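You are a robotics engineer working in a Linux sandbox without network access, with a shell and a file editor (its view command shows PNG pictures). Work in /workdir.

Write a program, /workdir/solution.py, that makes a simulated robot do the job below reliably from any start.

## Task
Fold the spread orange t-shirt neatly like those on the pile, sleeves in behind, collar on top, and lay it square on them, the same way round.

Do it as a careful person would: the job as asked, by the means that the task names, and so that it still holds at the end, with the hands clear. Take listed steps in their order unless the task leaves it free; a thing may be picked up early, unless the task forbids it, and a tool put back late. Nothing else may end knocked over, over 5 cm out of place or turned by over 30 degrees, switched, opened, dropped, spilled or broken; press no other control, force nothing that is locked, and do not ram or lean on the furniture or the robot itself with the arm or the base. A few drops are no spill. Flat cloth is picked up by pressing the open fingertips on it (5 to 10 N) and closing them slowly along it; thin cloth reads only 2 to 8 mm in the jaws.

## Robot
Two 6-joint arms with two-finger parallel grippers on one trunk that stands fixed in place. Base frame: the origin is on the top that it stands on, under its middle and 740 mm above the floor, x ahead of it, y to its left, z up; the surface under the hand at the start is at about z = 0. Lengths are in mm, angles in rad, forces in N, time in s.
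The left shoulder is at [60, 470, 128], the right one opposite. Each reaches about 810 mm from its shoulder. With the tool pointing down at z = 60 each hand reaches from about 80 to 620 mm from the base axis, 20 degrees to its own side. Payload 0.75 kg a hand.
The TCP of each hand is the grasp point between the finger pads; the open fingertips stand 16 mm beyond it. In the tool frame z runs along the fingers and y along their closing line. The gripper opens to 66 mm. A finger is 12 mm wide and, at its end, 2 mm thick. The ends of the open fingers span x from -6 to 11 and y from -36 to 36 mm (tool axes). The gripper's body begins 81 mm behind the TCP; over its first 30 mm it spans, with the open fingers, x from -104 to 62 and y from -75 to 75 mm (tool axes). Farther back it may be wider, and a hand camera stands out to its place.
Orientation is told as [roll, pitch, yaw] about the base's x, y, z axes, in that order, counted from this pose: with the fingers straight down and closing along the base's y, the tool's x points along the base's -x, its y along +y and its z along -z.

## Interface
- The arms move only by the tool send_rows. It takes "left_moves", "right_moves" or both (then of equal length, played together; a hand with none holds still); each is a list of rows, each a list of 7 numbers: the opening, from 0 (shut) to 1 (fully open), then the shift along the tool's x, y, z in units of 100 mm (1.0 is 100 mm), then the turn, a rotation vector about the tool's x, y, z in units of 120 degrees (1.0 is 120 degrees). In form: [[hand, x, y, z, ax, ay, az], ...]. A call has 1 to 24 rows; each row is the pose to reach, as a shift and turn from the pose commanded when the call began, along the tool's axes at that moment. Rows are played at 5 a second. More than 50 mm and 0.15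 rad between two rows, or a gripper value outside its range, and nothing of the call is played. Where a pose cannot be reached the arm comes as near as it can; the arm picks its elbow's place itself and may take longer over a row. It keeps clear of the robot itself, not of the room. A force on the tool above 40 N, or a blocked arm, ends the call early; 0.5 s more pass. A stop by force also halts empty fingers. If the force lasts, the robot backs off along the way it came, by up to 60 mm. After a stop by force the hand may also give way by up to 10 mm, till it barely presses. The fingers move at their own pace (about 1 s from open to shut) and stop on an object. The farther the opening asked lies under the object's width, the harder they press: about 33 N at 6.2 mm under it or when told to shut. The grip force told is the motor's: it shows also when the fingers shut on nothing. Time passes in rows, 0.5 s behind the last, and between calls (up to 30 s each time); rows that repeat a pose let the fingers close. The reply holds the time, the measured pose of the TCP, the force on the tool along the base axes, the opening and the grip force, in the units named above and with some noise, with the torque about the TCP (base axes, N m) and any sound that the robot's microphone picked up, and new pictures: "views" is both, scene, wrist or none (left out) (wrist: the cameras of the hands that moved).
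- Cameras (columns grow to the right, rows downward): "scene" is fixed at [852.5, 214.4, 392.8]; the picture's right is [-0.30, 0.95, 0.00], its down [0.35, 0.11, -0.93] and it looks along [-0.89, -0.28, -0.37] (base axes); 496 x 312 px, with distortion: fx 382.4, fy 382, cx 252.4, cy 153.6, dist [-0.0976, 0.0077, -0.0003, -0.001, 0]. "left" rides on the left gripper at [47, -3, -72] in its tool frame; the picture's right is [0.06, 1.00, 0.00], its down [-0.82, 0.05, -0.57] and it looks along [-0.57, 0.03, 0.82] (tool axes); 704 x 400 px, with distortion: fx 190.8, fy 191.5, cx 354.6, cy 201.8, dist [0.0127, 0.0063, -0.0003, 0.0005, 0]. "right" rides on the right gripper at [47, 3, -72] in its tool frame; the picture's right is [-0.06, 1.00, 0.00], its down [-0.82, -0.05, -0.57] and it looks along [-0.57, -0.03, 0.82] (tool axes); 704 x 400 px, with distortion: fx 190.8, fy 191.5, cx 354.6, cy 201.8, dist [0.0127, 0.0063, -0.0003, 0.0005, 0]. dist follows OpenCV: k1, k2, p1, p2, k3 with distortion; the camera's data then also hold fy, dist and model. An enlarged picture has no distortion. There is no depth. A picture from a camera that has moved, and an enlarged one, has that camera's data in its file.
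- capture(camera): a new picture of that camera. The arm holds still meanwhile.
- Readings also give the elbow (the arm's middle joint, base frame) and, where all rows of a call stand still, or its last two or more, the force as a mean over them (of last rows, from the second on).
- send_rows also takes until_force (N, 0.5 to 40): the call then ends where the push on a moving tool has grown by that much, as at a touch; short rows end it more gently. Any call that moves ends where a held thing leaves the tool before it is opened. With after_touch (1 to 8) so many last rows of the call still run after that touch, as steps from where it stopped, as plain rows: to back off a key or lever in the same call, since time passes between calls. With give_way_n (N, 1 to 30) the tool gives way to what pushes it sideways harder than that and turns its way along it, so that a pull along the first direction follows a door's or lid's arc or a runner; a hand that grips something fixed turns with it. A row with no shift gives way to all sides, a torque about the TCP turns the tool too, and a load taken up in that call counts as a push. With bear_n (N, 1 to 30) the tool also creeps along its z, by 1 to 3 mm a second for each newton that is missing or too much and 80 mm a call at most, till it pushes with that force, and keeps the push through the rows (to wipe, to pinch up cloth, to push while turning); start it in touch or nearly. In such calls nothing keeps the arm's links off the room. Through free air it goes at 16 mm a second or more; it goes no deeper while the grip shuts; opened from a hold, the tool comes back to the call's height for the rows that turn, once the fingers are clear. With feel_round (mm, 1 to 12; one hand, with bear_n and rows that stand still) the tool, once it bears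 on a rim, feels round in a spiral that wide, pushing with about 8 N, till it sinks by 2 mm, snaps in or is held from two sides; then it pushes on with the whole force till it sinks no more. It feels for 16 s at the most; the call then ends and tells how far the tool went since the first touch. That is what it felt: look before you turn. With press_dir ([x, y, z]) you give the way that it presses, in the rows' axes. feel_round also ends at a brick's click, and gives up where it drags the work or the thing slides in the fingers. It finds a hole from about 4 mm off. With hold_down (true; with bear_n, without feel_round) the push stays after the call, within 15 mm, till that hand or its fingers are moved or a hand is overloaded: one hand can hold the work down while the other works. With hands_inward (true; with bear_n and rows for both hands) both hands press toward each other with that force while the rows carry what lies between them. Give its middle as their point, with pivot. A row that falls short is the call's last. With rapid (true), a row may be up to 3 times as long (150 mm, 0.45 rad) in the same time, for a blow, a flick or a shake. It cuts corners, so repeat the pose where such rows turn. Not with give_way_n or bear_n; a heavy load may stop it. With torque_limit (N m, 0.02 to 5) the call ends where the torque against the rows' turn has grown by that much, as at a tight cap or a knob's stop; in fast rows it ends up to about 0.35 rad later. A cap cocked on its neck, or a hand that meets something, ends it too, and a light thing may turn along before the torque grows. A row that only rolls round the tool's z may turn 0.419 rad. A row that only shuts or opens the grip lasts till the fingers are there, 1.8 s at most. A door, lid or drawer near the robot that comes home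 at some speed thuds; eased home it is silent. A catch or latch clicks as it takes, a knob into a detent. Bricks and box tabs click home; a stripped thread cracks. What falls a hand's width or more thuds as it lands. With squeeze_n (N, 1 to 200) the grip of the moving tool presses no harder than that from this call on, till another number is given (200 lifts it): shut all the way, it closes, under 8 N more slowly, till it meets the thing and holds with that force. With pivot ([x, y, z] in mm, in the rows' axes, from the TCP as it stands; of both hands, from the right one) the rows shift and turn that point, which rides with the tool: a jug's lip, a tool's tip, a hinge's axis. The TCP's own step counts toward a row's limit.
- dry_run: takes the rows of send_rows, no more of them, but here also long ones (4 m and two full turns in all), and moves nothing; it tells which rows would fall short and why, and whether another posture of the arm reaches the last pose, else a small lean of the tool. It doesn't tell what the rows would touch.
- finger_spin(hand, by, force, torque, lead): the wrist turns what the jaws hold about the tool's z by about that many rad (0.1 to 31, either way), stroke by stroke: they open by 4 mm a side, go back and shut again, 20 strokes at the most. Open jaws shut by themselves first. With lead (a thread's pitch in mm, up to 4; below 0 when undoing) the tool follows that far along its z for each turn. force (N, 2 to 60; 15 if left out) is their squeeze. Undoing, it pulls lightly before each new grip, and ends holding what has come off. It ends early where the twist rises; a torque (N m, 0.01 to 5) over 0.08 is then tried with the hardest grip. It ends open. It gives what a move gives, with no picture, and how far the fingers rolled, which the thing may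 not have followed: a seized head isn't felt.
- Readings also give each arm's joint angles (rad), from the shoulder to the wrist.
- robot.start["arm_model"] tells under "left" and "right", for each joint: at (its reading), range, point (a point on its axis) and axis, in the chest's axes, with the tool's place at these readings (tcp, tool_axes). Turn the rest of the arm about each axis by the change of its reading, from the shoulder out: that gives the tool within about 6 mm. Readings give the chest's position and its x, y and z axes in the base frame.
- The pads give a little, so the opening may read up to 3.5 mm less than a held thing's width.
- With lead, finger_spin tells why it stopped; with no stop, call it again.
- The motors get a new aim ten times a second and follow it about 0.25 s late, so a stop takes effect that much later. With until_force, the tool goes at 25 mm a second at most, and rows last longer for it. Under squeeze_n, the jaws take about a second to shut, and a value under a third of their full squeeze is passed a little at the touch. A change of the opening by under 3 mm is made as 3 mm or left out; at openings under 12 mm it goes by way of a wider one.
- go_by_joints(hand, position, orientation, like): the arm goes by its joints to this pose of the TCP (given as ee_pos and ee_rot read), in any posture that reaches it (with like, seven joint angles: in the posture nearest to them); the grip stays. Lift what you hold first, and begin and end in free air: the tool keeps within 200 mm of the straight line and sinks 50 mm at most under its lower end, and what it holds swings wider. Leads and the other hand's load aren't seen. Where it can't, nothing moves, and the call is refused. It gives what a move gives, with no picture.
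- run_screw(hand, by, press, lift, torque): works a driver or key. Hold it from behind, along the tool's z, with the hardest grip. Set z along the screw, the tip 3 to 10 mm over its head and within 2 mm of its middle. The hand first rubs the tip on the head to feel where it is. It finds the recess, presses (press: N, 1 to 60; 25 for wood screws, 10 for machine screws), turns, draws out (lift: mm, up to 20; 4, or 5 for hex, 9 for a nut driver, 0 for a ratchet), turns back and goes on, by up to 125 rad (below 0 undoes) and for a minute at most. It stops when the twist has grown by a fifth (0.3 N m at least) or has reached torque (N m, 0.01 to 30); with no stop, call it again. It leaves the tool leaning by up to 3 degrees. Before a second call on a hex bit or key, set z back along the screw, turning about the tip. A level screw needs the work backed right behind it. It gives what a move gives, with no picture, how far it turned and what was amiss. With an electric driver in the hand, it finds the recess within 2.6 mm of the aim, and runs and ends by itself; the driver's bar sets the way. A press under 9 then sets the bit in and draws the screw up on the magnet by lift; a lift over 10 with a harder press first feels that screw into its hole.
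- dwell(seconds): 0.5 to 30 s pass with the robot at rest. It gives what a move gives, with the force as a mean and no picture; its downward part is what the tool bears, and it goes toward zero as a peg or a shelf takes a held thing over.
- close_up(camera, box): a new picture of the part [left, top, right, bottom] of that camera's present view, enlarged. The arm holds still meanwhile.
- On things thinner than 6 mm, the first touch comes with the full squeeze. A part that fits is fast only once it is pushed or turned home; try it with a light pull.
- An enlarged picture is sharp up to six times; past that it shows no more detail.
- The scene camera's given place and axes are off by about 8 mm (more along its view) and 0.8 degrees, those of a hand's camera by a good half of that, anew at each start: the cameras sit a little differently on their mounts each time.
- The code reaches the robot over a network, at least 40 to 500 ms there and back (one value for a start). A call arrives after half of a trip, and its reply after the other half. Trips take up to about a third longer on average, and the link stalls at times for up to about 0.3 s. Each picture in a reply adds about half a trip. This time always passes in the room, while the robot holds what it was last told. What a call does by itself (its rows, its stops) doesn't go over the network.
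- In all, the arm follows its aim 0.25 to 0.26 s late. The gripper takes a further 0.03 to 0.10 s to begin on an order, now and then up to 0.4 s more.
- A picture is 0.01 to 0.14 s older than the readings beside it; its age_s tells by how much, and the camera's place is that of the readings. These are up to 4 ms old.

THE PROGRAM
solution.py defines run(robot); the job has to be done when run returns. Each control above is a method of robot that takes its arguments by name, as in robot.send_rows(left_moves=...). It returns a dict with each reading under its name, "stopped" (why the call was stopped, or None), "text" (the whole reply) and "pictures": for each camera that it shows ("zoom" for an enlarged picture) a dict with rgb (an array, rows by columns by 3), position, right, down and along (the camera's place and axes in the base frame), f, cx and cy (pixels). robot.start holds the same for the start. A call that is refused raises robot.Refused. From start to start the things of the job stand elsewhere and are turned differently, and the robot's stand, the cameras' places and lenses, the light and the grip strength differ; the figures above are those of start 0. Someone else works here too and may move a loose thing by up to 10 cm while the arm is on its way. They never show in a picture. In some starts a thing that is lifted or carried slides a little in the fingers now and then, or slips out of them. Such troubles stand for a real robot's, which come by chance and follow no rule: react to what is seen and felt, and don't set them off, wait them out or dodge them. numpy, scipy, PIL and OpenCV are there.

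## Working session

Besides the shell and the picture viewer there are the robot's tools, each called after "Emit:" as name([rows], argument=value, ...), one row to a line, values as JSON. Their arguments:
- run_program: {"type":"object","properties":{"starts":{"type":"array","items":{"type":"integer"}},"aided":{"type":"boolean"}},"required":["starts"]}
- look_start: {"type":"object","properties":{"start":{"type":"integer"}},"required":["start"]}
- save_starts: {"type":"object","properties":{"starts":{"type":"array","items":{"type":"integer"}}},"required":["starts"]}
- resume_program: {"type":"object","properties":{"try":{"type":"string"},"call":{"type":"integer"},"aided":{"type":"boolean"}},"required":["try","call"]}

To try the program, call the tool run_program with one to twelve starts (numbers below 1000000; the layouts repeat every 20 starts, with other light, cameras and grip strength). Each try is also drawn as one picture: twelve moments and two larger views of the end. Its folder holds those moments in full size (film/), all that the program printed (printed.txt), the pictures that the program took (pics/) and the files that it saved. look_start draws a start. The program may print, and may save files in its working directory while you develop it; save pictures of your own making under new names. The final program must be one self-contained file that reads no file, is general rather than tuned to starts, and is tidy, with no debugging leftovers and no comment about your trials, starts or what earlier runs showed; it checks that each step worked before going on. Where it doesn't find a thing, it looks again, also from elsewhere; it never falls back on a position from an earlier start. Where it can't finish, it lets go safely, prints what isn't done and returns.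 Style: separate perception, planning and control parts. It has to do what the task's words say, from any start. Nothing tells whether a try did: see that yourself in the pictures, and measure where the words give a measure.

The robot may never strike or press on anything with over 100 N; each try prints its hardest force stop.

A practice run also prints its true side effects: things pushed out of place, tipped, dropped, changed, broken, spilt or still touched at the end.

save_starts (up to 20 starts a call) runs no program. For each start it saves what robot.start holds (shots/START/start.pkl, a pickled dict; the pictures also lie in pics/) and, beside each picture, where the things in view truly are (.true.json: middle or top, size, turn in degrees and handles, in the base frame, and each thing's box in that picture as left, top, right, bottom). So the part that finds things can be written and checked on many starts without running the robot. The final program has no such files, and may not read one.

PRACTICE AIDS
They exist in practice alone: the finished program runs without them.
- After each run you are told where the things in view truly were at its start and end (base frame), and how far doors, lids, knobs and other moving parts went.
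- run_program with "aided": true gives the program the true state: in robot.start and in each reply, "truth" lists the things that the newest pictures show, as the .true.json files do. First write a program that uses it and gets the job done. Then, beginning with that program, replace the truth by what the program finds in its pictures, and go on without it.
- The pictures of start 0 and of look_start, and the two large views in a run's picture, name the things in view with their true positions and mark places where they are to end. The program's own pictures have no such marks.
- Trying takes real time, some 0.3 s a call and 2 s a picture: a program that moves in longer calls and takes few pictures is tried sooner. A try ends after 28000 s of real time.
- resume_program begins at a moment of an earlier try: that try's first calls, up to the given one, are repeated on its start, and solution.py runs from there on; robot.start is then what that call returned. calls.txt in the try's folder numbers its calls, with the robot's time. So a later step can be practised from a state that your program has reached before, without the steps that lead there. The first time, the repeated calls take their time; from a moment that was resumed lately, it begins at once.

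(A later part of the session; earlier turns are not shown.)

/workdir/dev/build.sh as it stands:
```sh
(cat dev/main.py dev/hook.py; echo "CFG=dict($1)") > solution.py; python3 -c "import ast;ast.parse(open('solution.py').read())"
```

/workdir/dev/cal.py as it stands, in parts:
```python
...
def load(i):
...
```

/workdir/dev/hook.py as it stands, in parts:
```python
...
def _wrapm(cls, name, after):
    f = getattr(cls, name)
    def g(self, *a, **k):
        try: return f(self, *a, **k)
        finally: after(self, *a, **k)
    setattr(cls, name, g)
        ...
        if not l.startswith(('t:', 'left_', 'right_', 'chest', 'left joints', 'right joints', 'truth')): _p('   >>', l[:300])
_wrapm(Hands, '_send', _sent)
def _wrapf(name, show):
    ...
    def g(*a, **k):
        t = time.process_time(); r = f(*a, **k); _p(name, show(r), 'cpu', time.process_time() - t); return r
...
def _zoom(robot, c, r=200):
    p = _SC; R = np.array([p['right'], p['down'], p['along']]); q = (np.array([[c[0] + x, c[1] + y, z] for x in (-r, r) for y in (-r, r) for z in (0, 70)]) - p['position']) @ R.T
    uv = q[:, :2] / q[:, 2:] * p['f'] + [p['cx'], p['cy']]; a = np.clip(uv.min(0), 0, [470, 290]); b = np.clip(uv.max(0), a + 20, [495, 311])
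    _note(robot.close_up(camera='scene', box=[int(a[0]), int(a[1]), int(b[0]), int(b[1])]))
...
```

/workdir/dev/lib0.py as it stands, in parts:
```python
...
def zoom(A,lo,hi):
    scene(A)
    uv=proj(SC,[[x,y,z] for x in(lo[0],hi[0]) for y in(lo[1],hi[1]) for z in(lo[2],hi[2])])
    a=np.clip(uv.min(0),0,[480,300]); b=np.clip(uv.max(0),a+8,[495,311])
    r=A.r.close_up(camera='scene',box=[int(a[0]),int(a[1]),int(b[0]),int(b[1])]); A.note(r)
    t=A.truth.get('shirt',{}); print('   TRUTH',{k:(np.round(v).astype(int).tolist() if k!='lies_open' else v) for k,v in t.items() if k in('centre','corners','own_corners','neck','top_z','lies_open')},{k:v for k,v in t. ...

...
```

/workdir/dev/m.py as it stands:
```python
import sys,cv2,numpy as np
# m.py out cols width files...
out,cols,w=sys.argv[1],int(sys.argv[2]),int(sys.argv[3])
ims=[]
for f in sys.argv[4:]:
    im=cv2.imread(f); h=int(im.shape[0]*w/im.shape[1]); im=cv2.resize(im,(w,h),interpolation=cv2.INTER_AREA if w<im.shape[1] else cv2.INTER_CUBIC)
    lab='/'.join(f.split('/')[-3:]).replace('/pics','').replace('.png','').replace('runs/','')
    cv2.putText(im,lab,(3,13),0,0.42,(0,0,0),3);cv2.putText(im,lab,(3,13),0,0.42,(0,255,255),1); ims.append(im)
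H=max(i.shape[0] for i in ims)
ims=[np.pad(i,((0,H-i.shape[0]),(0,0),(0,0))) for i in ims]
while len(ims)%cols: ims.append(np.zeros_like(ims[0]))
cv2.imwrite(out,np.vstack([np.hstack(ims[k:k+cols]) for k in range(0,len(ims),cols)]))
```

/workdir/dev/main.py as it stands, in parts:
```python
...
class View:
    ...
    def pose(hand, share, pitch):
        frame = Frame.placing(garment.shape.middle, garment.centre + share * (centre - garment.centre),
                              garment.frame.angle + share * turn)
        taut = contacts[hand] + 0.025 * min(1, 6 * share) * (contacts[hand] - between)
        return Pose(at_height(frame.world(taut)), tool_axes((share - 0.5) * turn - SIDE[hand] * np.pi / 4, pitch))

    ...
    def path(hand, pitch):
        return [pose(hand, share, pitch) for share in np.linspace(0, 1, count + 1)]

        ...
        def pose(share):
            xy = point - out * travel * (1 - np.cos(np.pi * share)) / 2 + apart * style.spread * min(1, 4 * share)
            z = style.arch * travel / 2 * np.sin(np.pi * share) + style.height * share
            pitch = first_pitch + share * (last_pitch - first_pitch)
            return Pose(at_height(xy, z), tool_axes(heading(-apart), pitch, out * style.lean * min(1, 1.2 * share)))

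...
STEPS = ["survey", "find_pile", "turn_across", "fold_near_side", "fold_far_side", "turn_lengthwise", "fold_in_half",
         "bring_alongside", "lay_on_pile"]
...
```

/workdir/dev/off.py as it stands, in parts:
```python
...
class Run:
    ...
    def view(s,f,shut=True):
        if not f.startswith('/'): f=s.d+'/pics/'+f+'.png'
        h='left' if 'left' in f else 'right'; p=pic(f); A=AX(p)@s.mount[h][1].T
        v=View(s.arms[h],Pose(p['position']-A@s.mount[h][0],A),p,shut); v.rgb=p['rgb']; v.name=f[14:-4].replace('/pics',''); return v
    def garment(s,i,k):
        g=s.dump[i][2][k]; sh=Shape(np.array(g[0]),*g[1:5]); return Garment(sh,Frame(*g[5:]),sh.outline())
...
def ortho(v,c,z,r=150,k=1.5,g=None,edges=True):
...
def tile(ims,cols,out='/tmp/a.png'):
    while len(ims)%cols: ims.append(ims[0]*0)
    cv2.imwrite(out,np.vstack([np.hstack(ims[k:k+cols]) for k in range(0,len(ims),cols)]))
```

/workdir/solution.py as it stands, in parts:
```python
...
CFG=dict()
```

```bash
cd /workdir; ls runs/019_start11/pics | grep -v json | tr '\n' ' '; f=""; for s in 4 11 14 17; do f="$f $(ls runs/019_start$s/pics/*zoom*.png | sed -n '1,2p;4,5p')"; done; python3 dev/m.py /tmp/a.png 4 500 $f; cut -c1-200 runs/019_start11/log.txt | sed -n '25,400p'
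```

```text
000_left.png 000_right.png 000_scene.png 001_left.png 001_right.png 002_left.png 002_right.png 004_left.png 004_right.png 005_left.png 005_right.png 007_left.png 007_right.png 008_left.png 008_right.png 010_left.png 010_right.png 011_left.png 011_right.png 013_left.png 013_right.png 014_right.png 016_left.png 016_right.png 022_left.png 022_right.png 024_left.png 024_right.png 025_left.png 025_right.png 027_left.png 027_right.png 035_left.png 035_right.png 036_zoom.png 037_left.png 037_right.png 045_left.png 045_right.png 047_zoom.png 048_left.png 048_right.png 055_left.png 055_right.png 057_zoom.png 058_left.png 058_right.png 066_left.png 066_right.png 067_zoom.png 068_left.png 068_right.png 070_right.png 071_right.png 076_left.png 076_right.png 078_zoom.png 079_right.png 088_left.png 088_right.png 089_right.png 090_zoom.png   30.9 l 10 - [300.0, 250.0, 200.0] err [-3.0, -0.3, -2.3] F [0.2, 0.2, 1.2] gap 2.6 
  34.6 r 15 - [411.7, -237.4, 308.6] err [-0.0, 1.0, 1.2] F [-2.7, -1.9, -2.3] gap 2.6 
measure c [ 438.3 -297.5] neck [ 531.2 -295.7] a -178.9 WLH [175.1 217.7  40. ] misfit 9.1 ext [-14. -92.] [212.  95.] cpu 0.1
measure c [ 429.8 -297.9] neck [ 333.  -300.4] a 1.5 WLH [181.9 225.6  26.5] misfit 5.5 ext [-16. -96.] [215.  94.] cpu 0.1
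   TRUTH {'corners': [[572, 276, 2], [223, 352, 3], [237, -153, 3], [581, -57, 2]], 'top_z': 8, 'own_corners': [[572, 276, 2], [581, -57, 2], [237, -153, 3], [223, 352, 3]], 'neck': [142, 97, 2]} pile
== turn_across
  37.5 l 10 - [264.6, 219.1, 70.0] err [0.5, 1.7, -2.5] F [-0.5, 0.1, 0.4] gap 66.0 
  37.5 r 10 - [419.2, -16.1, 70.0] err [-0.2, 2.3, -2.8] F [-3.7, -5.1, -0.9] gap 66.0 
still_there True cpu 0.0
  39.1 l 4 - [264.6, 219.1, 0.8] err [-0.4, -0.1, 1.2] F [-0.5, 1.7, 6.2] gap 66.0 
  39.1 r 4 - [419.2, -16.1, 0.8] err [-0.7, 3.1, -0.8] F [1.2, 1.6, 11.0] gap 66.0 
  44.7 l 24 P [442.4, 140.6, 0.7] err [-3.3, 10.2, 0.9] F [-3.2, 2.9, 3.9] gap 66.0 
  44.7 r 24 P [197.6, -11.9, 0.8] err [19.6, -6.8, -0.7] F [0.9, -3.1, 9.7] gap 66.0 
  45.5 l 1 P [442.4, 140.6, 0.7] err [1.9, -1.1, 0.9] F [-3.5, 3.2, 5.8] gap 66.0 
  45.5 r 1 P [197.6, -11.9, 0.8] err [12.7, -0.4, -0.5] F [1.1, -4.4, 7.3] gap 66.0 
  46.4 l 2 - [442.4, 140.6, 60.8] err [-1.0, -0.2, -8.5] F [0.5, 0.0, -1.0] gap 66.0 
  46.4 r 2 - [197.6, -11.9, 60.8] err [2.6, -0.3, -10.0] F [0.0, 0.0, -2.0] gap 66.0 
  50.0 l 15 - [312.0, 223.4, 322.8] err [-1.1, 1.6, 6.6] F [0.1, -0.9, -1.3] gap 3.3 
  50.0 r 15 - [312.0, -103.4, 322.8] err [-0.2, -2.0, 2.8] F [-1.5, -2.1, -3.1] gap 2.3 
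search [299. 258.] -1.47 score 0.71 cpu 0.1
measure c [321.5  49.9] neck [306.  258.9] a -85.8 WLH [331.7 451.    2.5] misfit 16.0 ext [ -14. -256.] [437. 260.] cpu 0.1
   TRUTH {'corners': [[570, 193, 2], [70, 150, 2], [176, -170, 2], [508, -144, 2]], 'top_z': 10, 'own_corners': [[508, -144, 2], [176, -170, 2], [70, 150, 2], [570, 193, 2]], 'neck': [313, 261, 2]} pi
== fold_near_side
  53.1 l 11 - [85.0, 130.0, 70.0] err [-0.9, -0.5, 0.2] F [0.0, 0.2, 1.3] gap 43.2 
  53.1 r 11 - [179.8, -151.6, 70.0] err [3.1, -1.1, 2.2] F [0.0, 0.6, 0.3] gap 42.2 
still_there False cpu 0.0
  56.0 l 11 - [313.4, 213.3, 322.8] err [-1.1, -2.4, -0.5] F [-1.8, 0.9, -2.1] gap 2.3 
  56.0 r 11 - [313.4, -113.5, 322.8] err [-1.5, -1.3, 2.9] F [-2.2, -2.0, -3.0] gap 2.6 
search [310. 259.] -1.50 score 0.71 cpu 0.1
measure c [321.5  50.4] neck [306.1 259.4] a -85.8 WLH [331.7 451.    2.5] misfit 17.8 ext [ -15. -255.] [436. 260.] cpu 0.1
  59.1 l 11 - [87.0, 126.0, 70.0] err [6.5, 1.1, 0.9] F [-0.1, -0.2, 1.6] gap 42.2 
  59.1 r 11 - [179.9, -151.0, 70.0] err [1.2, -3.1, 2.2] F [0.1, 0.1, 1.4] gap 42.9 
still_there True cpu 0.0
  60.6 l 4 - [87.0, 126.0, 0.7] err [3.2, 0.7, 1.5] F [0.6, -0.4, 2.5] gap 42.2 
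  60.6 r 4 - [179.9, -151.0, 0.7] err [1.8, -1.9, -0.1] F [0.2, 0.0, 2.7] gap 42.6 
  63.8 l 13 P [108.5, 127.6, 0.8] err [-1.5, 0.3, 0.9] F [-2.0, 1.4, 6.0] gap 3.3 
  63.8 r 13 P [201.3, -149.4, 0.8] err [-0.4, 3.6, -0.2] F [-3.1, -3.3, 4.7] gap 2.3 
  65.3 l 5 - [159.5, 131.3, 69.4] err [1.6, -1.9, 1.4] F [-1.6, 2.2, 0.5] gap 3.0 
  65.3 r 5 - [221.3, -148.0, 31.6] err [-0.4, 2.3, -4.0] F [-1.4, -2.2, 0.6] gap 2.3 
  67.9 l 10 - [312.6, 142.6, 22.0] err [-1.7, -3.4, -1.5] F [-2.8, 1.9, 1.3] gap 3.0 
  67.9 r 10 - [281.3, -143.5, 22.0] err [-0.9, 1.8, 1.6] F [-2.9, -1.2, 0.9] gap 2.3 
  70.0 l 7 - [342.5, 144.8, 82.0] err [-2.3, -1.2, -3.5] F [0.9, -0.6, -1.8] gap 32.0 
  70.0 r 7 - [311.2, -141.3, 82.0] err [-0.4, 1.2, -5.8] F [-0.6, 0.0, -1.2] gap 32.3 
  72.6 l 10 - [313.4, 213.8, 322.8] err [0.5, 2.9, -1.3] F [1.4, -1.4, -0.4] gap 4.0 
  72.6 r 10 - [313.4, -113.0, 322.8] err [0.8, 0.4, 2.1] F [-0.4, 0.0, -0.9] gap 2.3 
search [295. 264.] -1.50 score 0.70 cpu 0.0
measure c [313.2  59.8] neck [300.3 267.8] a -86.4 WLH [203.  448.7   5.5] misfit 3.7 ext [ -15. -106.] [434. 260.] cpu 0.1
   TRUTH {'corners': [[562, 201, 3], [214, 245, 10], [237, -172, 11], [501, -153, 2]], 'top_z': 29, 'own_corners': [[501, -153, 2], [289, -158, 12], [331, 156, 29], [562, 201, 3]], 'neck': [302, 262, 
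== fold_far_side
  75.7 l 11 - [540.0, 178.4, 70.0] err [-0.5, -1.5, -2.0] F [-4.5, 2.5, -1.1] gap 42.9 
  75.7 r 11 - [480.8, -119.5, 70.0] err [-2.9, 2.4, 1.0] F [-4.1, -3.2, -1.2] gap 42.2 
still_there True cpu 0.0
  77.3 l 4 - [540.0, 178.4, 1.7] err [-0.5, 0.4, -0.3] F [0.6, -0.5, 9.9] gap 42.9 
  77.3 r 4 - [480.8, -119.5, 1.7] err [-1.0, -1.2, -1.7] F [0.3, 1.1, 5.0] gap 42.6 
  80.5 l 13 P [518.6, 177.0, 1.7] err [2.4, 2.9, 0.1] F [3.6, -1.3, 4.9] gap 3.3 
  80.5 r 13 P [459.4, -120.8, 1.6] err [4.9, -2.2, -1.6] F [5.0, 3.4, 5.2] gap 3.0 
  82.0 l 5 - [464.8, 173.7, 72.7] err [-4.8, 0.3, -8.9] F [2.1, -2.1, -0.8] gap 3.0 
  82.0 r 5 - [439.3, -122.1, 31.7] err [-1.2, -2.6, -8.3] F [3.6, 2.6, -0.8] gap 3.0 
  84.6 l 10 - [303.3, 163.6, 22.0] err [2.5, 0.3, 5.7] F [0.0, 0.6, 1.0] gap 3.0 
  84.6 r 10 - [379.1, -125.8, 22.0] err [1.9, -2.8, 3.5] F [-0.1, -0.9, 1.1] gap 3.0 
  86.6 l 7 - [273.4, 161.8, 82.0] err [-0.6, 1.9, 4.2] F [0.1, 0.1, -2.4] gap 32.0 
  86.6 r 7 - [349.1, -127.7, 82.0] err [-1.9, -2.4, 2.3] F [-0.4, 0.4, -1.8] gap 32.0 
  89.2 l 10 - [305.2, 223.2, 322.8] err [-1.8, -1.3, 2.2] F [-2.4, 1.3, -2.7] gap 2.3 
  89.2 r 10 - [305.2, -103.6, 322.8] err [2.8, -0.3, 1.4] F [-3.5, -3.8, -2.5] gap 2.0 
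search [302. 278.] -1.51 score 0.67 cpu 0.0
measure c [314.1  55.7] neck [305.9 263.1] a -87.7 WLH [194.7 446.9   8.5] misfit 3.0 ext [ -15. -101.] [432. 100.] cpu 0.1
   TRUTH {'corners': [[403, 263, 5], [224, 249, 11], [238, -172, 10], [429, -158, 8]], 'top_z': 29, 'own_corners': [[371, -159, 18], [290, -159, 11], [335, 153, 21], [282, 175, 23]], 'neck': [311, 263
== turn_lengthwise
  93.1 l 15 - [257.3, 162.8, 70.0] err [-2.0, 3.4, 2.7] F [0.7, -0.3, 1.8] gap 52.5 
  93.1 r 15 - [372.2, -83.1, 70.0] err [-0.1, -1.8, -0.6] F [0.0, -0.4, 0.5] gap 52.8 
still_there True cpu 0.0
  94.6 l 4 - [257.3, 162.8, 2.5] err [-0.4, 0.1, 2.2] F [0.9, 0.1, 2.4] gap 52.5 
  94.6 r 4 - [372.2, -83.1, 2.5] err [0.8, -2.5, 0.8] F [0.2, 0.5, 1.9] gap 52.8 
  100.0 l 24 P [472.3, 53.9, 2.6] err [-4.7, 9.7, 1.4] F [-4.2, 5.1, 5.0] gap 52.5 
  100.0 r 24 P [215.8, -53.9, 2.6] err [8.8, -8.9, -0.1] F [0.6, -3.2, 5.6] gap 53.1 
  100.8 l 1 P [472.3, 53.9, 2.6] err [2.5, -0.9, 1.3] F [-4.5, 3.5, 4.8] gap 52.5 
  100.8 r 1 P [215.8, -53.9, 2.6] err [7.0, -0.8, -0.1] F [0.3, -4.5, 5.7] gap 53.1 
  101.8 l 2 - [472.3, 53.9, 62.6] err [-0.8, 1.0, -17.4] F [0.7, -1.4, -1.0] gap 52.5 
  101.8 r 2 - [215.8, -53.9, 62.6] err [0.5, -1.0, -5.7] F [0.8, 0.4, -1.8] gap 52.8 
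  105.3 l 15 - [352.0, 163.4, 322.8] err [-1.9, -1.6, 11.9] F [0.6, -1.4, -0.4] gap 4.0 
  105.3 r 15 - [352.0, -163.4, 322.8] err [1.3, -3.7, -0.3] F [-2.8, -1.6, -3.3] gap 2.6 
search [568.  -5.] -3.14 score 0.93 cpu 0.0
measure c [359.6  -1.6] neck [565.5   4.6] a -178.3 WLH [192.6 443.8   8.5] misfit 7.6 ext [ -17. -102.] [433.  99.] cpu 0.1
   TRUTH {'corners': [[563, 95, 11], [141, 87, 10], [153, -107, 8], [575, -85, 5]], 'top_z': 29, 'own_corners': [[152, -48, 18], [153, 35, 11], [467, -16, 21], [490, 37, 21]], 'neck': [577, 7, 2]} pil
== fold_in_half
  108.5 l 11 - [527.9, 72.9, 70.0] err [2.4, 1.2, 9.1] F [-3.8, 2.7, -0.1] gap 42.9 
  108.5 r 11 - [532.1, -69.5, 70.0] err [1.0, 1.9, -1.7] F [-4.1, -2.6, 0.5] gap 42.6 
still_there True cpu 0.0
  110.0 l 4 - [527.9, 72.9, 2.6] err [1.3, 0.8, 6.8] F [-0.3, 0.4, 3.1] gap 42.9 
  110.0 r 4 - [532.1, -69.5, 2.6] err [0.2, 1.7, 3.7] F [-0.4, -1.2, 5.5] gap 42.6 
  113.2 l 13 P [506.4, 72.2, 2.5] err [9.0, 0.4, 5.3] F [4.3, -2.1, 6.9] gap 5.9 
  113.2 r 13 P [510.6, -70.1, 2.6] err [5.5, 1.3, 3.9] F [5.9, 2.5, 6.9] gap 4.3 
  114.8 l 5 - [422.8, 72.8, 96.2] err [0.3, -3.6, -12.4] F [3.1, -2.5, -1.0] gap 4.6 
  114.8 r 5 - [427.2, -75.6, 96.2] err [-4.6, 1.1, -10.9] F [2.9, 3.5, -0.6] gap 4.0 
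  117.3 l 10 - [172.2, 65.3, 28.0] err [4.6, 0.5, 3.7] F [0.2, -1.3, 0.6] gap 4.3 
  117.3 r 10 - [176.6, -83.0, 28.0] err [2.4, -2.3, 2.4] F [0.0, 1.7, 1.3] gap 3.6 
  119.3 l 7 - [142.2, 64.4, 88.0] err [0.6, 1.8, 2.6] F [0.1, 0.4, -1.7] gap 32.3 
  119.3 r 7 - [146.7, -83.9, 88.0] err [2.2, 1.4, 3.0] F [1.0, -0.1, -2.3] gap 31.7 
  121.7 l 9 - [206.1, 157.5, 322.8] err [-2.0, 2.6, 4.3] F [-1.2, 3.1, -2.1] gap 2.6 
  121.7 r 9 - [206.1, -169.3, 322.8] err [0.5, -1.3, 1.7] F [-0.7, -1.4, -2.9] gap 3.3 
search [133.  -3.] 0.03 score 0.82 cpu 0.1
measure c [228.1  -3. ] neck [143.1  -7.7] a 3.2 WLH [202.4 202.1  16. ] misfit 7.4 ext [  -8. -104.] [188. 104.] cpu 0.1
   TRUTH {'corners': [[326, 102, 8], [148, 93, 4], [162, -107, 7], [339, -98, 19]], 'top_z': 52, 'own_corners': [[163, -47, 16], [161, 39, 9], [211, -33, 10], [181, 15, 5]], 'neck': [210, -2, 30]} pil
== bring_alongside
  125.7 r 15 - [392.0, -297.9, 365.2] err [-1.3, -3.0, -1.6] F [-2.0, -1.5, -3.7] gap 3.3 
  125.7 l 15 - [300.0, 250.0, 200.0] err [-1.0, 0.7, -0.3] F [-0.3, -0.9, 1.0] gap 2.6 
  129.6 r 15 - [401.6, -235.2, 308.6] err [0.4, 0.4, 2.2] F [-2.2, -2.6, -2.7] gap 3.3 
search [ 333. -303.] 6.31 score 0.91 cpu 0.0
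measure c [ 429.3 -297.9] neck [ 332.4 -300.7] a 1.7 WLH [181.9 225.6  26.5] misfit 5.4 ext [-12. -96.] [216.  95.] cpu 0.1
  132.6 r 11 - [228.1, -3.0, 70.0] err [-1.2, 0.0, -2.8] F [-0.1, -3.4, 1.4] gap 66.0 
still_there True cpu 0.0
  134.1 r 4 - [228.1, -3.0, 4.8] err [0.5, 0.9, 2.0] F [-0.6, 0.4, 5.3] gap 66.0 
  137.1 r 12 P [422.0, -50.9, 4.8] err [-3.9, 8.0, 1.5] F [-4.4, -2.6, 4.8] gap 66.0 
  138.0 r 2 - [422.0, -50.9, 64.8] err [0.7, 2.8, -8.7] F [0.6, 0.7, -0.5] gap 66.0 
  140.7 l 10 - [404.2, 125.2, 317.7] err [1.0, -0.1, -1.3] F [-4.0, 3.1, -3.6] gap 2.6 
  140.7 r 10 - [413.9, -214.3, 322.8] err [0.2, -0.6, 4.7] F [0.3, 0.4, -2.5] gap 2.6 
search [330. -48.] 0.03 score 0.93 cpu 0.0
measure c [414.4 -44. ] neck [329.  -47.7] a 2.5 WLH [200.2 202.7  16. ] misfit 7.6 ext [  -9. -104.] [189. 103.] cpu 0.1
   TRUTH {'corners': [[514, 61, 7], [336, 52, 4], [346, -145, 7], [524, -140, 19]], 'top_z': 55, 'own_corners': [[349, -86, 16], [349, -1, 9], [398, -73, 10], [368, -26, 5]], 'neck': [403, -40, 28]} p
== lay_on_pile
  144.5 r 14 - [418.2, -140.8, 70.0] err [2.0, -2.6, 0.5] F [0.5, 0.5, 1.6] gap 53.5 
still_there True cpu 0.0
  146.0 r 4 - [418.2, -140.8, 4.8] err [-0.3, -1.0, 1.7] F [-0.1, 0.0, 1.8] gap 53.5 
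  149.2 r 13 P [417.4, -114.3, 4.8] err [5.5, -2.1, 0.6] F [-2.7, -4.7, 8.5] gap 5.6 
  150.9 r 5 - [417.8, -126.8, 109.5] err [-1.2, -1.5, -10.1] F [-0.1, -0.1, -2.2] gap 5.3 
  155.2 r 19 - [431.9, -386.3, 47.5] err [-2.1, 9.6, 2.6] F [-0.3, 2.4, 6.7] gap 5.6 
  156.4 r 3 P [431.9, -386.3, 47.5] err [-3.2, 8.7, 2.3] F [-0.4, 2.8, 4.8] gap 5.6 
  158.6 r 6 - [432.8, -416.3, 113.5] err [-0.3, -2.4, 1.7] F [0.9, 0.3, -1.7] gap 31.7 
  161.0 r 9 - [391.5, -297.9, 365.2] err [-2.9, -0.1, 2.7] F [-1.9, -2.0, -2.2] gap 3.3 
  161.0 l 9 - [300.0, 250.0, 200.0] err [-1.6, 1.0, 0.8] F [2.3, -2.1, 0.6] gap 2.6 
  164.7 r 15 - [401.0, -235.3, 308.6] err [2.0, -0.4, 1.0] F [-3.0, -2.5, -1.4] gap 3.3 
measure c [ 423.7 -291.6] neck [ 336.6 -298.5] a 4.6 WLH [192.5 206.5  67.1] misfit 16.4 ext [ -21. -108.] [205. 112.] cpu 0.1
   TRUTH {'corners': [[524, -183, 56], [348, -195, 35], [327, -367, 62], [531, -380, 59]], 'top_z': 96, 'own_corners': [[359, -339, 53], [359, -243, 51], [408, -321, 51], [379, -268, 47]], 'neck': [40
```

View /tmp/a.png

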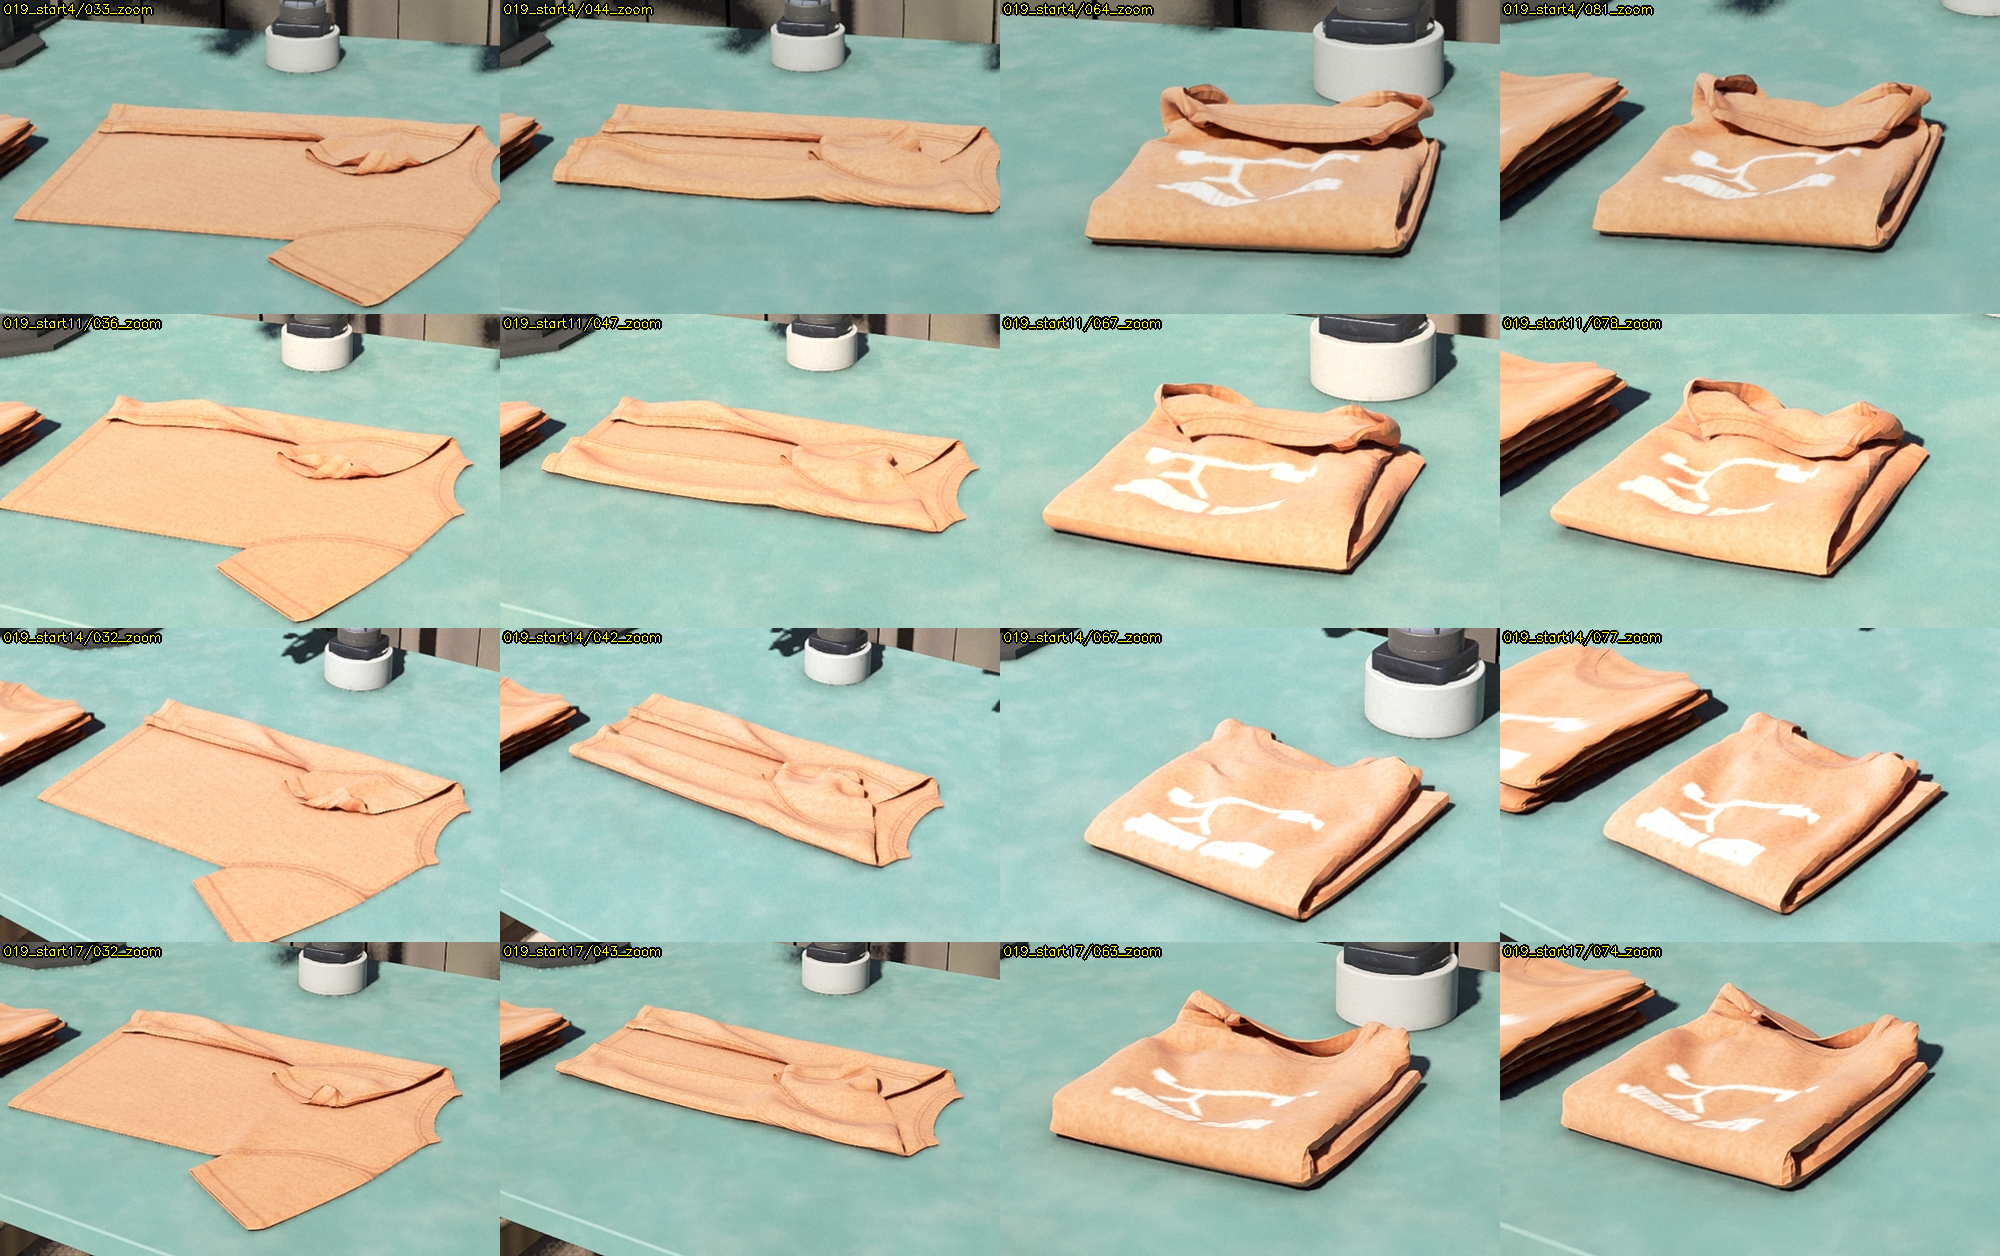

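```bash
cd /workdir; python3 - <<'E'
h=open('dev/hook.py').read()
h=h.replace("_wrapm(Hands, '_send', _sent)","""    if CFG.get('film') and min(H.pose(h).tip[2] for h in rows[0]) < 150:
        _zoom(H.robot, np.mean([H.pose(h).tip[:2] for h in rows[0]], 0) + CFG.get('off', 0), CFG['film'])
        if CFG.get('wrist'): H.robot.capture(camera=CFG['wrist'])
_wrapm(Hands, '_send', _sent)""")
open('dev/hook.py','w').write(h)
E
cat > dev/res.py <<'E'
import sys,pickle,ast
# res.py run first_step "cfg" [extra.py]
sys.path.insert(0,'dev'); d='runs/'+sys.argv[1]; first=int(sys.argv[2])
from main import STEPS
D=[x for x in pickle.load(open(d+'/dump.pkl','rb')) if x[0]==STEPS[first-1]][0]
calls=[l.split() for l in open(d+'/calls.txt')]
call=[c[0] for c in calls if abs(float(c[1])-D[1])<0.06 and c[3]=='send_rows'][0]
AM=pickle.load(open('shots/0/start.pkl','rb'))['arm_model']
try: AM=pickle.load(open(d+'/start.pkl','rb'))['arm_model']
except Exception: pass
import json; AM=json.loads(json.dumps(AM,default=lambda a:a.tolist()))
src=open('dev/main.py').read()+''.join(open(f).read() for f in sys.argv[4:])+open('dev/hook.py').read()+f"CFG=dict(first={first},STATE={D[2]!r},AM={AM!r},{sys.argv[3]})\n"
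ast.parse(src); open('solution.py','w').write(src); print('call',call)
E
python3 dev/res.py 019_start11 6 "last=7,film=110,wrist='left'"; for s in 4 14 17 6 13; do grep -A12 "== fold_in_half" runs/019_start$s/log.txt | grep " P "; done; grep -n "def \|half" dev/e*.py | tail -20
```

```text
call 40
  117.1 l 13 P [509.1, 74.2, 2.6] err [7.7, -1.3, 3.2] F [4.5, -1.8, 7.6] gap 6.3 
  117.1 r 13 P [516.7, -66.4, 2.5] err [5.9, 0.9, 6.5] F [5.4, 3.3, 6.9] gap 6.5 
  118.7 l 13 P [505.5, 68.0, 2.6] err [5.8, -1.7, 1.7] F [5.9, -2.6, 7.6] gap 5.5 
  118.7 r 13 P [502.4, -78.2, 2.6] err [6.1, 0.2, 5.9] F [5.5, 2.2, 6.5] gap 5.9 
  115.8 l 13 P [505.1, 74.4, 2.6] err [7.7, -1.2, 4.1] F [5.9, -2.1, 7.9] gap 6.4 
  115.8 r 13 P [511.4, -68.4, 2.6] err [6.6, 0.6, 4.1] F [5.1, 3.4, 7.2] gap 6.0 
  122.5 l 13 P [506.9, 66.0, 2.6] err [7.0, -0.9, 4.7] F [4.0, -1.7, 7.5] gap 4.6 
  122.5 r 13 P [503.9, -80.2, 2.6] err [5.3, 1.1, 5.7] F [5.5, 2.5, 6.9] gap 5.1 
  107.5 l 13 P [508.3, 68.1, 2.6] err [5.0, -1.8, 3.7] F [5.8, -2.7, 6.3] gap 4.2 
  107.5 r 13 P [510.4, -76.1, 2.6] err [6.1, 0.6, 4.7] F [4.6, 2.3, 6.9] gap 6.4 
dev/e10.py:1:def run(robot):
dev/e11.py:1:def run(robot):
dev/e12.py:1:def run(robot):
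dev/e12.py:5:    def keep(r):
dev/e2.py:1:def run(robot):
dev/e2.py:6:    def P(h,f):
dev/e3.py:1:def sidefold(A,n,u,v,side,Z):
dev/e3.py:11:    def pose(h,f):
dev/e3.py:19:def run(robot):
dev/e4.py:1:def run(robot):
dev/e5.py:1:def run(robot):
dev/e6.py:1:def run(robot):
dev/e7.py:1:def run(robot):
dev/e8.py:1:def run(robot):
dev/e9.py:1:def run(robot):
```

Emit:
resume_program(try="019_start11", call=40, aided=true)

```text
start 11: the program ran to its end; ended at 124 s after 22 calls; force stops 0; side effects: none; picture: runs/020_start11/film.png
truly, at the start (base frame, mm): orange t-shirt middle [345.0, 103.0, 2.0], its own corners (two of the hem, then the upper outer ends) [[572.0, 276.0, 2.0], [581.0, -57.0, 2.0], [237.0, -153.0, 3.0], [223.0, 352.0, 3.0]], the middle of its top edge [142.0, 97.0, 2.0], 100% lying open; folded orange t-shirt middle [437.0, -297.0, 31.0], turned 91.0 degrees; folded orange t-shirt middle [439.0, -300.0, 10.0], turned 89.0 degrees
truly, at the end (base frame, mm): orange t-shirt middle [240.0, -8.0, 13.0], its own corners (two of the hem, then the upper outer ends) [[164.0, -54.0, 13.0], [161.0, 34.0, 8.0], [226.0, -43.0, 20.0], [230.0, -38.0, 4.0]], the middle of its top edge [126.0, -11.0, 2.0], 29% lying open; folded orange t-shirt middle [437.0, -297.0, 31.0], turned 91.0 degrees; folded orange t-shirt middle [439.0, -300.0, 10.0], turned 89.0 degrees
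```

```bash
cd /workdir; d=$(ls -d runs/*/ | tail -1); echo $d; cut -c1-250 $d/log.txt | tail -4;  python3 dev/m.py /tmp/a.png 4 500 $(ls $d/pics/*zoom.png | sed -n '3,6p') $(ls $d/pics/*left.png | tail -5 | head -4); cat dev/e8.py | head -40
```

```text
runs/020_start11/
  124.0 r 8 - [206.2, -169.3, 322.8] err [-3.8, 3.6, 2.1] F [-1.1, -1.9, -2.2] gap 4.0 
search [128.  -8.] 0.03 score 0.88 cpu 0.0
measure c [220.8  -6.7] neck [123.1 -14.3] a 4.5 WLH [203.1 227.9  16. ] misfit 8.2 ext [ -17. -103.] [215. 104.] cpu 0.1
   TRUTH {'corners': [[325, 101, 16], [127, 74, 24], [163, -112, 3], [344, -98, 16]], 'top_z': 41, 'own_corners': [[164, -54, 13], [161, 34, 8], [226, -43, 20], [230, -38, 4]], 'neck': [126, -11, 2]} pile [437.0, -297.0, 31.0] 91.0
def run(robot):
    A=Arms(robot)
    var={4:0,11:1,14:2,17:3,18:4}[layout(A)]
    Z=lambda: zoom(A,(150,-160,0),(480,280,40)); N=lambda:0
    n,u,v=frame(A.truth['shirt']); a0=ang(u)
    slide(A,{'left':n+130*u+120*v,'right':n+280*u-120*v},{'left':a0,'right':a0+np.pi/2},n+220*u,np.array([320,55.]),-np.pi/2-a0,Z)
    n,u,v=frame(A.truth['shirt'])
    kw=[dict(lean=0.95,zend=28,lp=1.2),dict(lean=0.7,zend=18,wipe=30),dict(lean=0.95,zend=28,lp=1.2,wipe=30),dict(lean=0.95,zend=28,lp=1.2,wipe=30),dict(lean=0.4,zend=18,wipe=40)][var]
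    o,dp=((0.65,33),(0.65,33),(0.65,33),(0.48,24),(0.48,24))[var]
    for side in(-1,1):
        out=side*v; c=np.array(A.truth['shirt']['own_corners'])[:,:2]; hem,tip=(c[0],c[3]) if side>0 else (c[1],c[2])
        fold2(A,{'left':(tip+14*u-(dp+7)*out,out,o,252-dp-7-107),'right':(hem-35*u-dp*out,out,o,166-dp-99)},out,N,**kw)
        look(A,(320,55),Z)
    n,u,v=frame(A.truth['shirt']); a0=ang(u)
    Z=lambda: zoom(A,(150,-130,0),(560,130,100))
    slide(A,{'left':n+70*u+40*v,'right':n+350*u-55*v},{'left':a0,'right':a0+np.pi/2},n+220*u,np.array([342,0.]),-a0+0.02,Z,h0=40,opening=0.8,lo=0.3)
    c=np.array(A.truth['shirt']['corners'])[:,:2]; c=c[np.argsort(-c[:,0])][:2]; c=c[np.argsort(-c[:,1])]; hem=c.mean(0)
    n=np.array(A.truth['shirt']['neck'][:2]); u=unit(hem-n); v=np.array([-u[1],u[0]]); L=np.linalg.norm(hem-n)/2
    if np.linalg.norm(c[0]-c[1])>250: c=np.array([hem+93*v,hem-93*v])
    G={}
    for h,p,s in(('left',c[0],1),('right',c[1],-1)):
        dg=unit(u+s*v)
        G[h]=[(p-54*u-22*s*v,u,0.7,L-54),(p-35*u-18*s*v,u,0.7,L-35),(p-42*dg,dg,0.75,L-30),(p-18*u-32*s*v,s*v,0.65,L-18),(p-35*u-12*s*v,u,0.7,L-35)][var]
    kw=[dict(lo=.5),dict(lo=.45,lean0=.15,keep=0),dict(lo=.45,lean0=.12,keep=.7),dict(lean0=.3,lo=0.0,lean=.8,dec=0),dict(lo=.4,lean0=.08,keep=.5)][var]
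    fold2(A,G,u,Z,zend=32,h0=32,N=16,k=0.65,force=8,spread=5,**kw)
    look(A,(250,0),Z)
    c=np.array(A.truth['shirt']['corners'])[:,:2]; c=c[np.argsort(-c[:,0])]; E=c[:2].mean(0); u=unit(E-c[2:].mean(0))
    if E[0]>450: E=E-217*u
    transfer(A,E,u,lambda: zoom(A,(130,-100,0),(360,100,130)),lambda: zoom(A,(230,-400,0),(560,-200,240)),**[dict(),dict(keep=0),dict(depth=35,opening=.8),dict(depth=72,lean0=0,keep=0),dict(lean0=.3,depth=40)][var])
    A.save()
```

View /tmp/a.png

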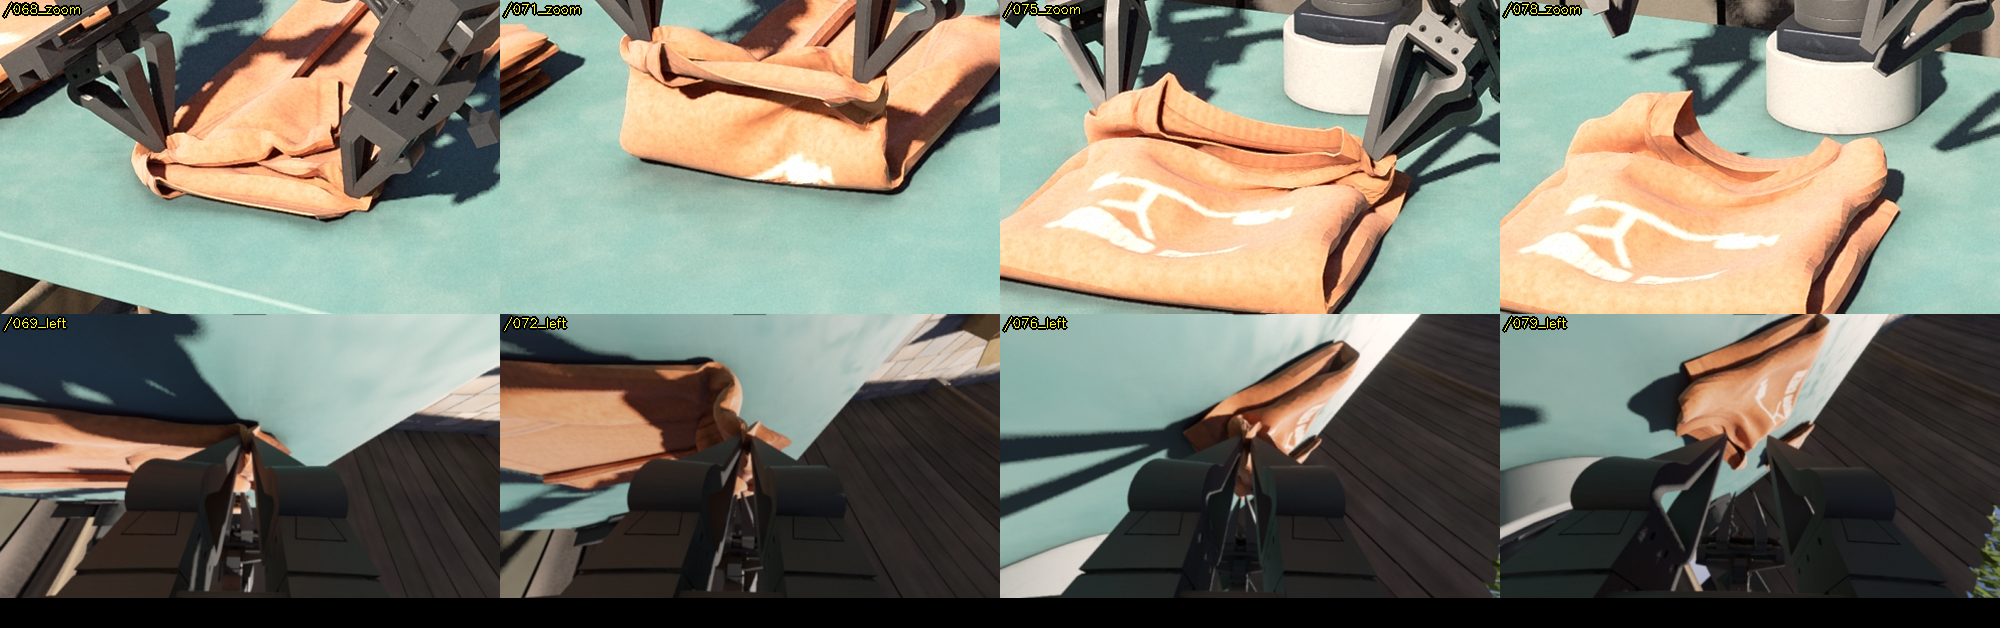

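```bash
cd /workdir; for s in 4 6 13 14 17; do echo "-- $s"; grep -A70 "== lay_on" runs/019_start$s/log.txt | grep -E " P |still|r 4 -|r 5 -|>>" | head -7| cut -c1-150; done; sed -n 1,40p dev/e11.py; grep -n -A22 "^def pinch" dev/lib0.py
cat > dev/t1.py <<'E'
from off import *
ims=[]
for d in('019_start4','019_start14','019_start17','019_start13','020_start11'):
    R=Run(d); i=[x[0] for x in R.dump].index('fold_in_half'); g=R.garment(i,'shirt')
    z=sorted(glob.glob(R.d+'/pics/*zoom.png'))[3 if i else -1]
    ims+=[ortho(R.view(f),g.centre,18,g=g,k=1.3) for f in [f for f in R.files if f<z][-2:]]
tile(ims[::2]+ims[1::2],5)
E
python3 dev/t1.py
```

```text
-- 4
still_there False cpu 0.0
still_there False cpu 0.0
still_there False cpu 0.0
-- 6
still_there False cpu 0.0
still_there False cpu 0.0
still_there False cpu 0.0
-- 13
still_there False cpu 0.0
still_there False cpu 0.0
still_there False cpu 0.0
-- 14
still_there True cpu 0.0
  152.3 r 4 - [431.9, -144.9, 4.8] err [0.4, -0.0, 3.0] F [0.7, -0.4, 1.6] gap 52.5 
  155.5 r 13 P [431.4, -118.5, 4.8] err [5.5, -0.2, 2.3] F [-3.0, -4.8, 9.3] gap 3.3 
  157.1 r 5 - [431.6, -130.9, 116.7] err [0.5, -1.0, -10.3] F [-0.8, 1.0, -1.4] gap 3.3 
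  162.8 r 3 P [437.8, -387.3, 56.1] err [-0.7, 4.1, -0.5] F [0.3, 0.7, 1.3] gap 3.3 
-- 17
still_there True cpu 0.0
  151.9 r 4 - [425.6, -138.1, 4.8] err [0.1, 1.8, 5.4] F [1.1, 0.0, 1.5] gap 52.8 
  155.3 r 13 P [424.8, -111.7, 4.8] err [5.2, 2.5, 0.2] F [-3.9, -4.2, 9.5] gap 4.0 
  157.1 r 5 - [425.2, -124.2, 108.6] err [1.9, 0.5, -12.3] F [0.3, -0.3, -2.2] gap 3.6 
  163.0 r 3 P [437.8, -383.5, 46.4] err [-3.4, 8.7, 1.9] F [0.1, 1.1, 3.6] gap 3.6 
def run(robot):
    A=Arms(robot); scene(A)
    Z=lambda: zoom(A,(300,-400,0),(560,-50,170))
    hang(A,Z,**KW)
    A.save()
```

View /tmp/a.png

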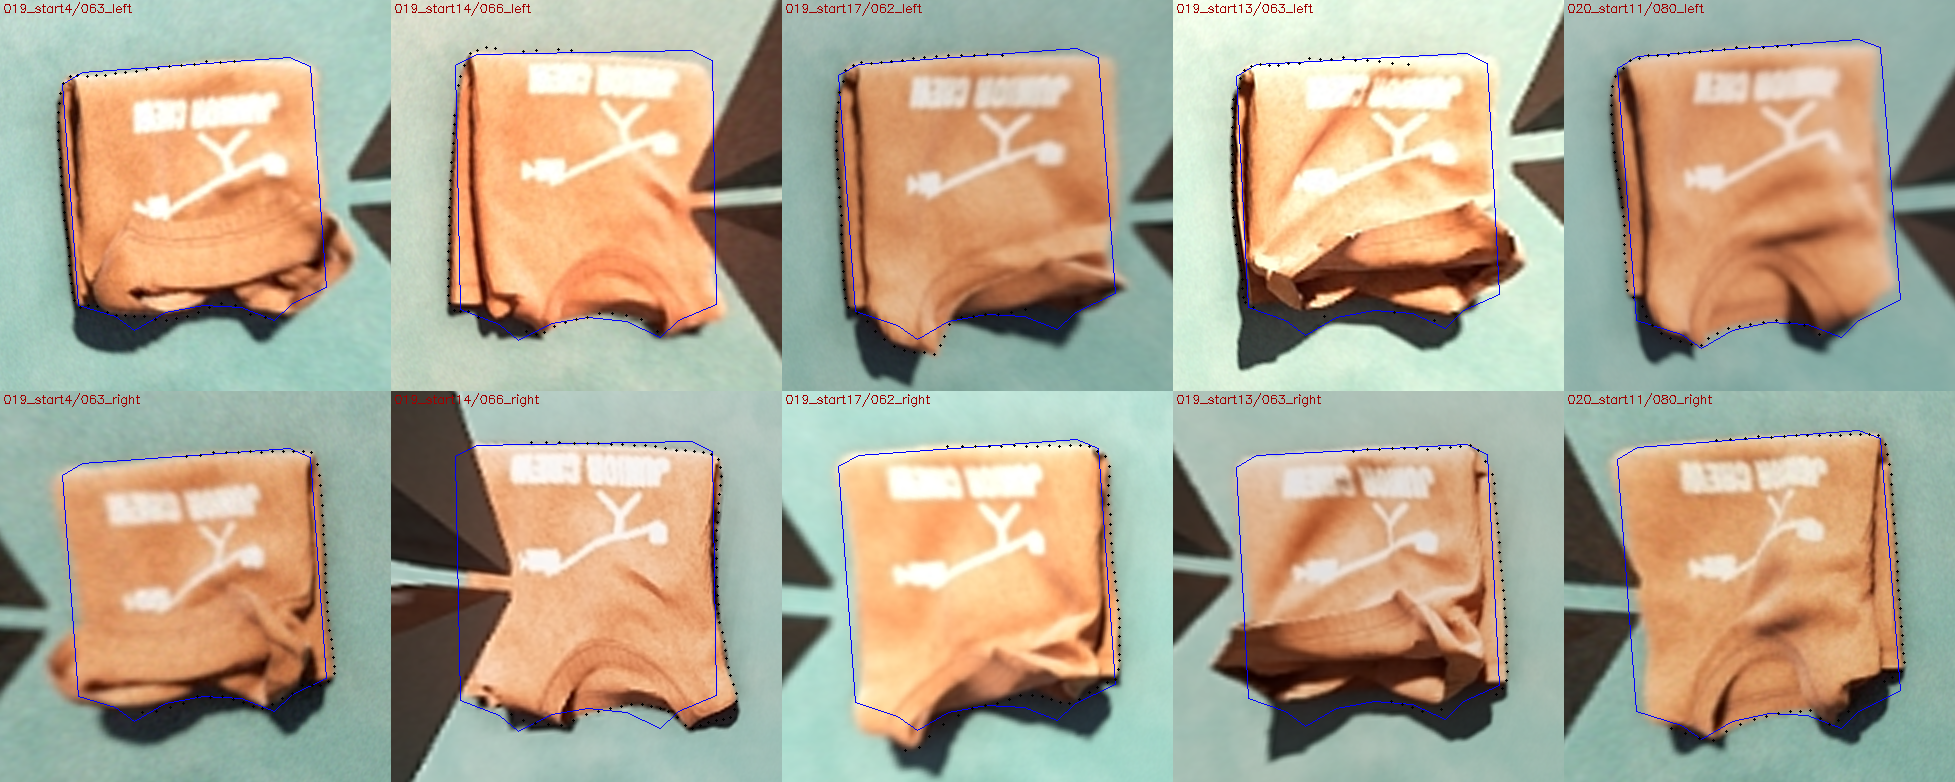

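```bash
cd /workdir; cat > dev/t1.py <<'E'
from off import *
ims=[]
def kind(v):
    im=v.rgb[:,:,::-1].copy(); im[v.kind>0]=im[v.kind>0]//2+np.uint8([0,0,127]); im[v.kind<0]=im[v.kind<0]//2+np.uint8([127,0,0]); return cv2.resize(im,(528,300))
R=Run('019_start11'); V=[R.view(f,False) for f in('024_left','024_right','016_left')]
for n in(4,6,13):
    R=Run(f'019_start{n}'); V.append(R.view(R.files[-3],False))
tile([kind(v) for v in V],3)
E
python3 dev/t1.py
```

```text
(no output)
```

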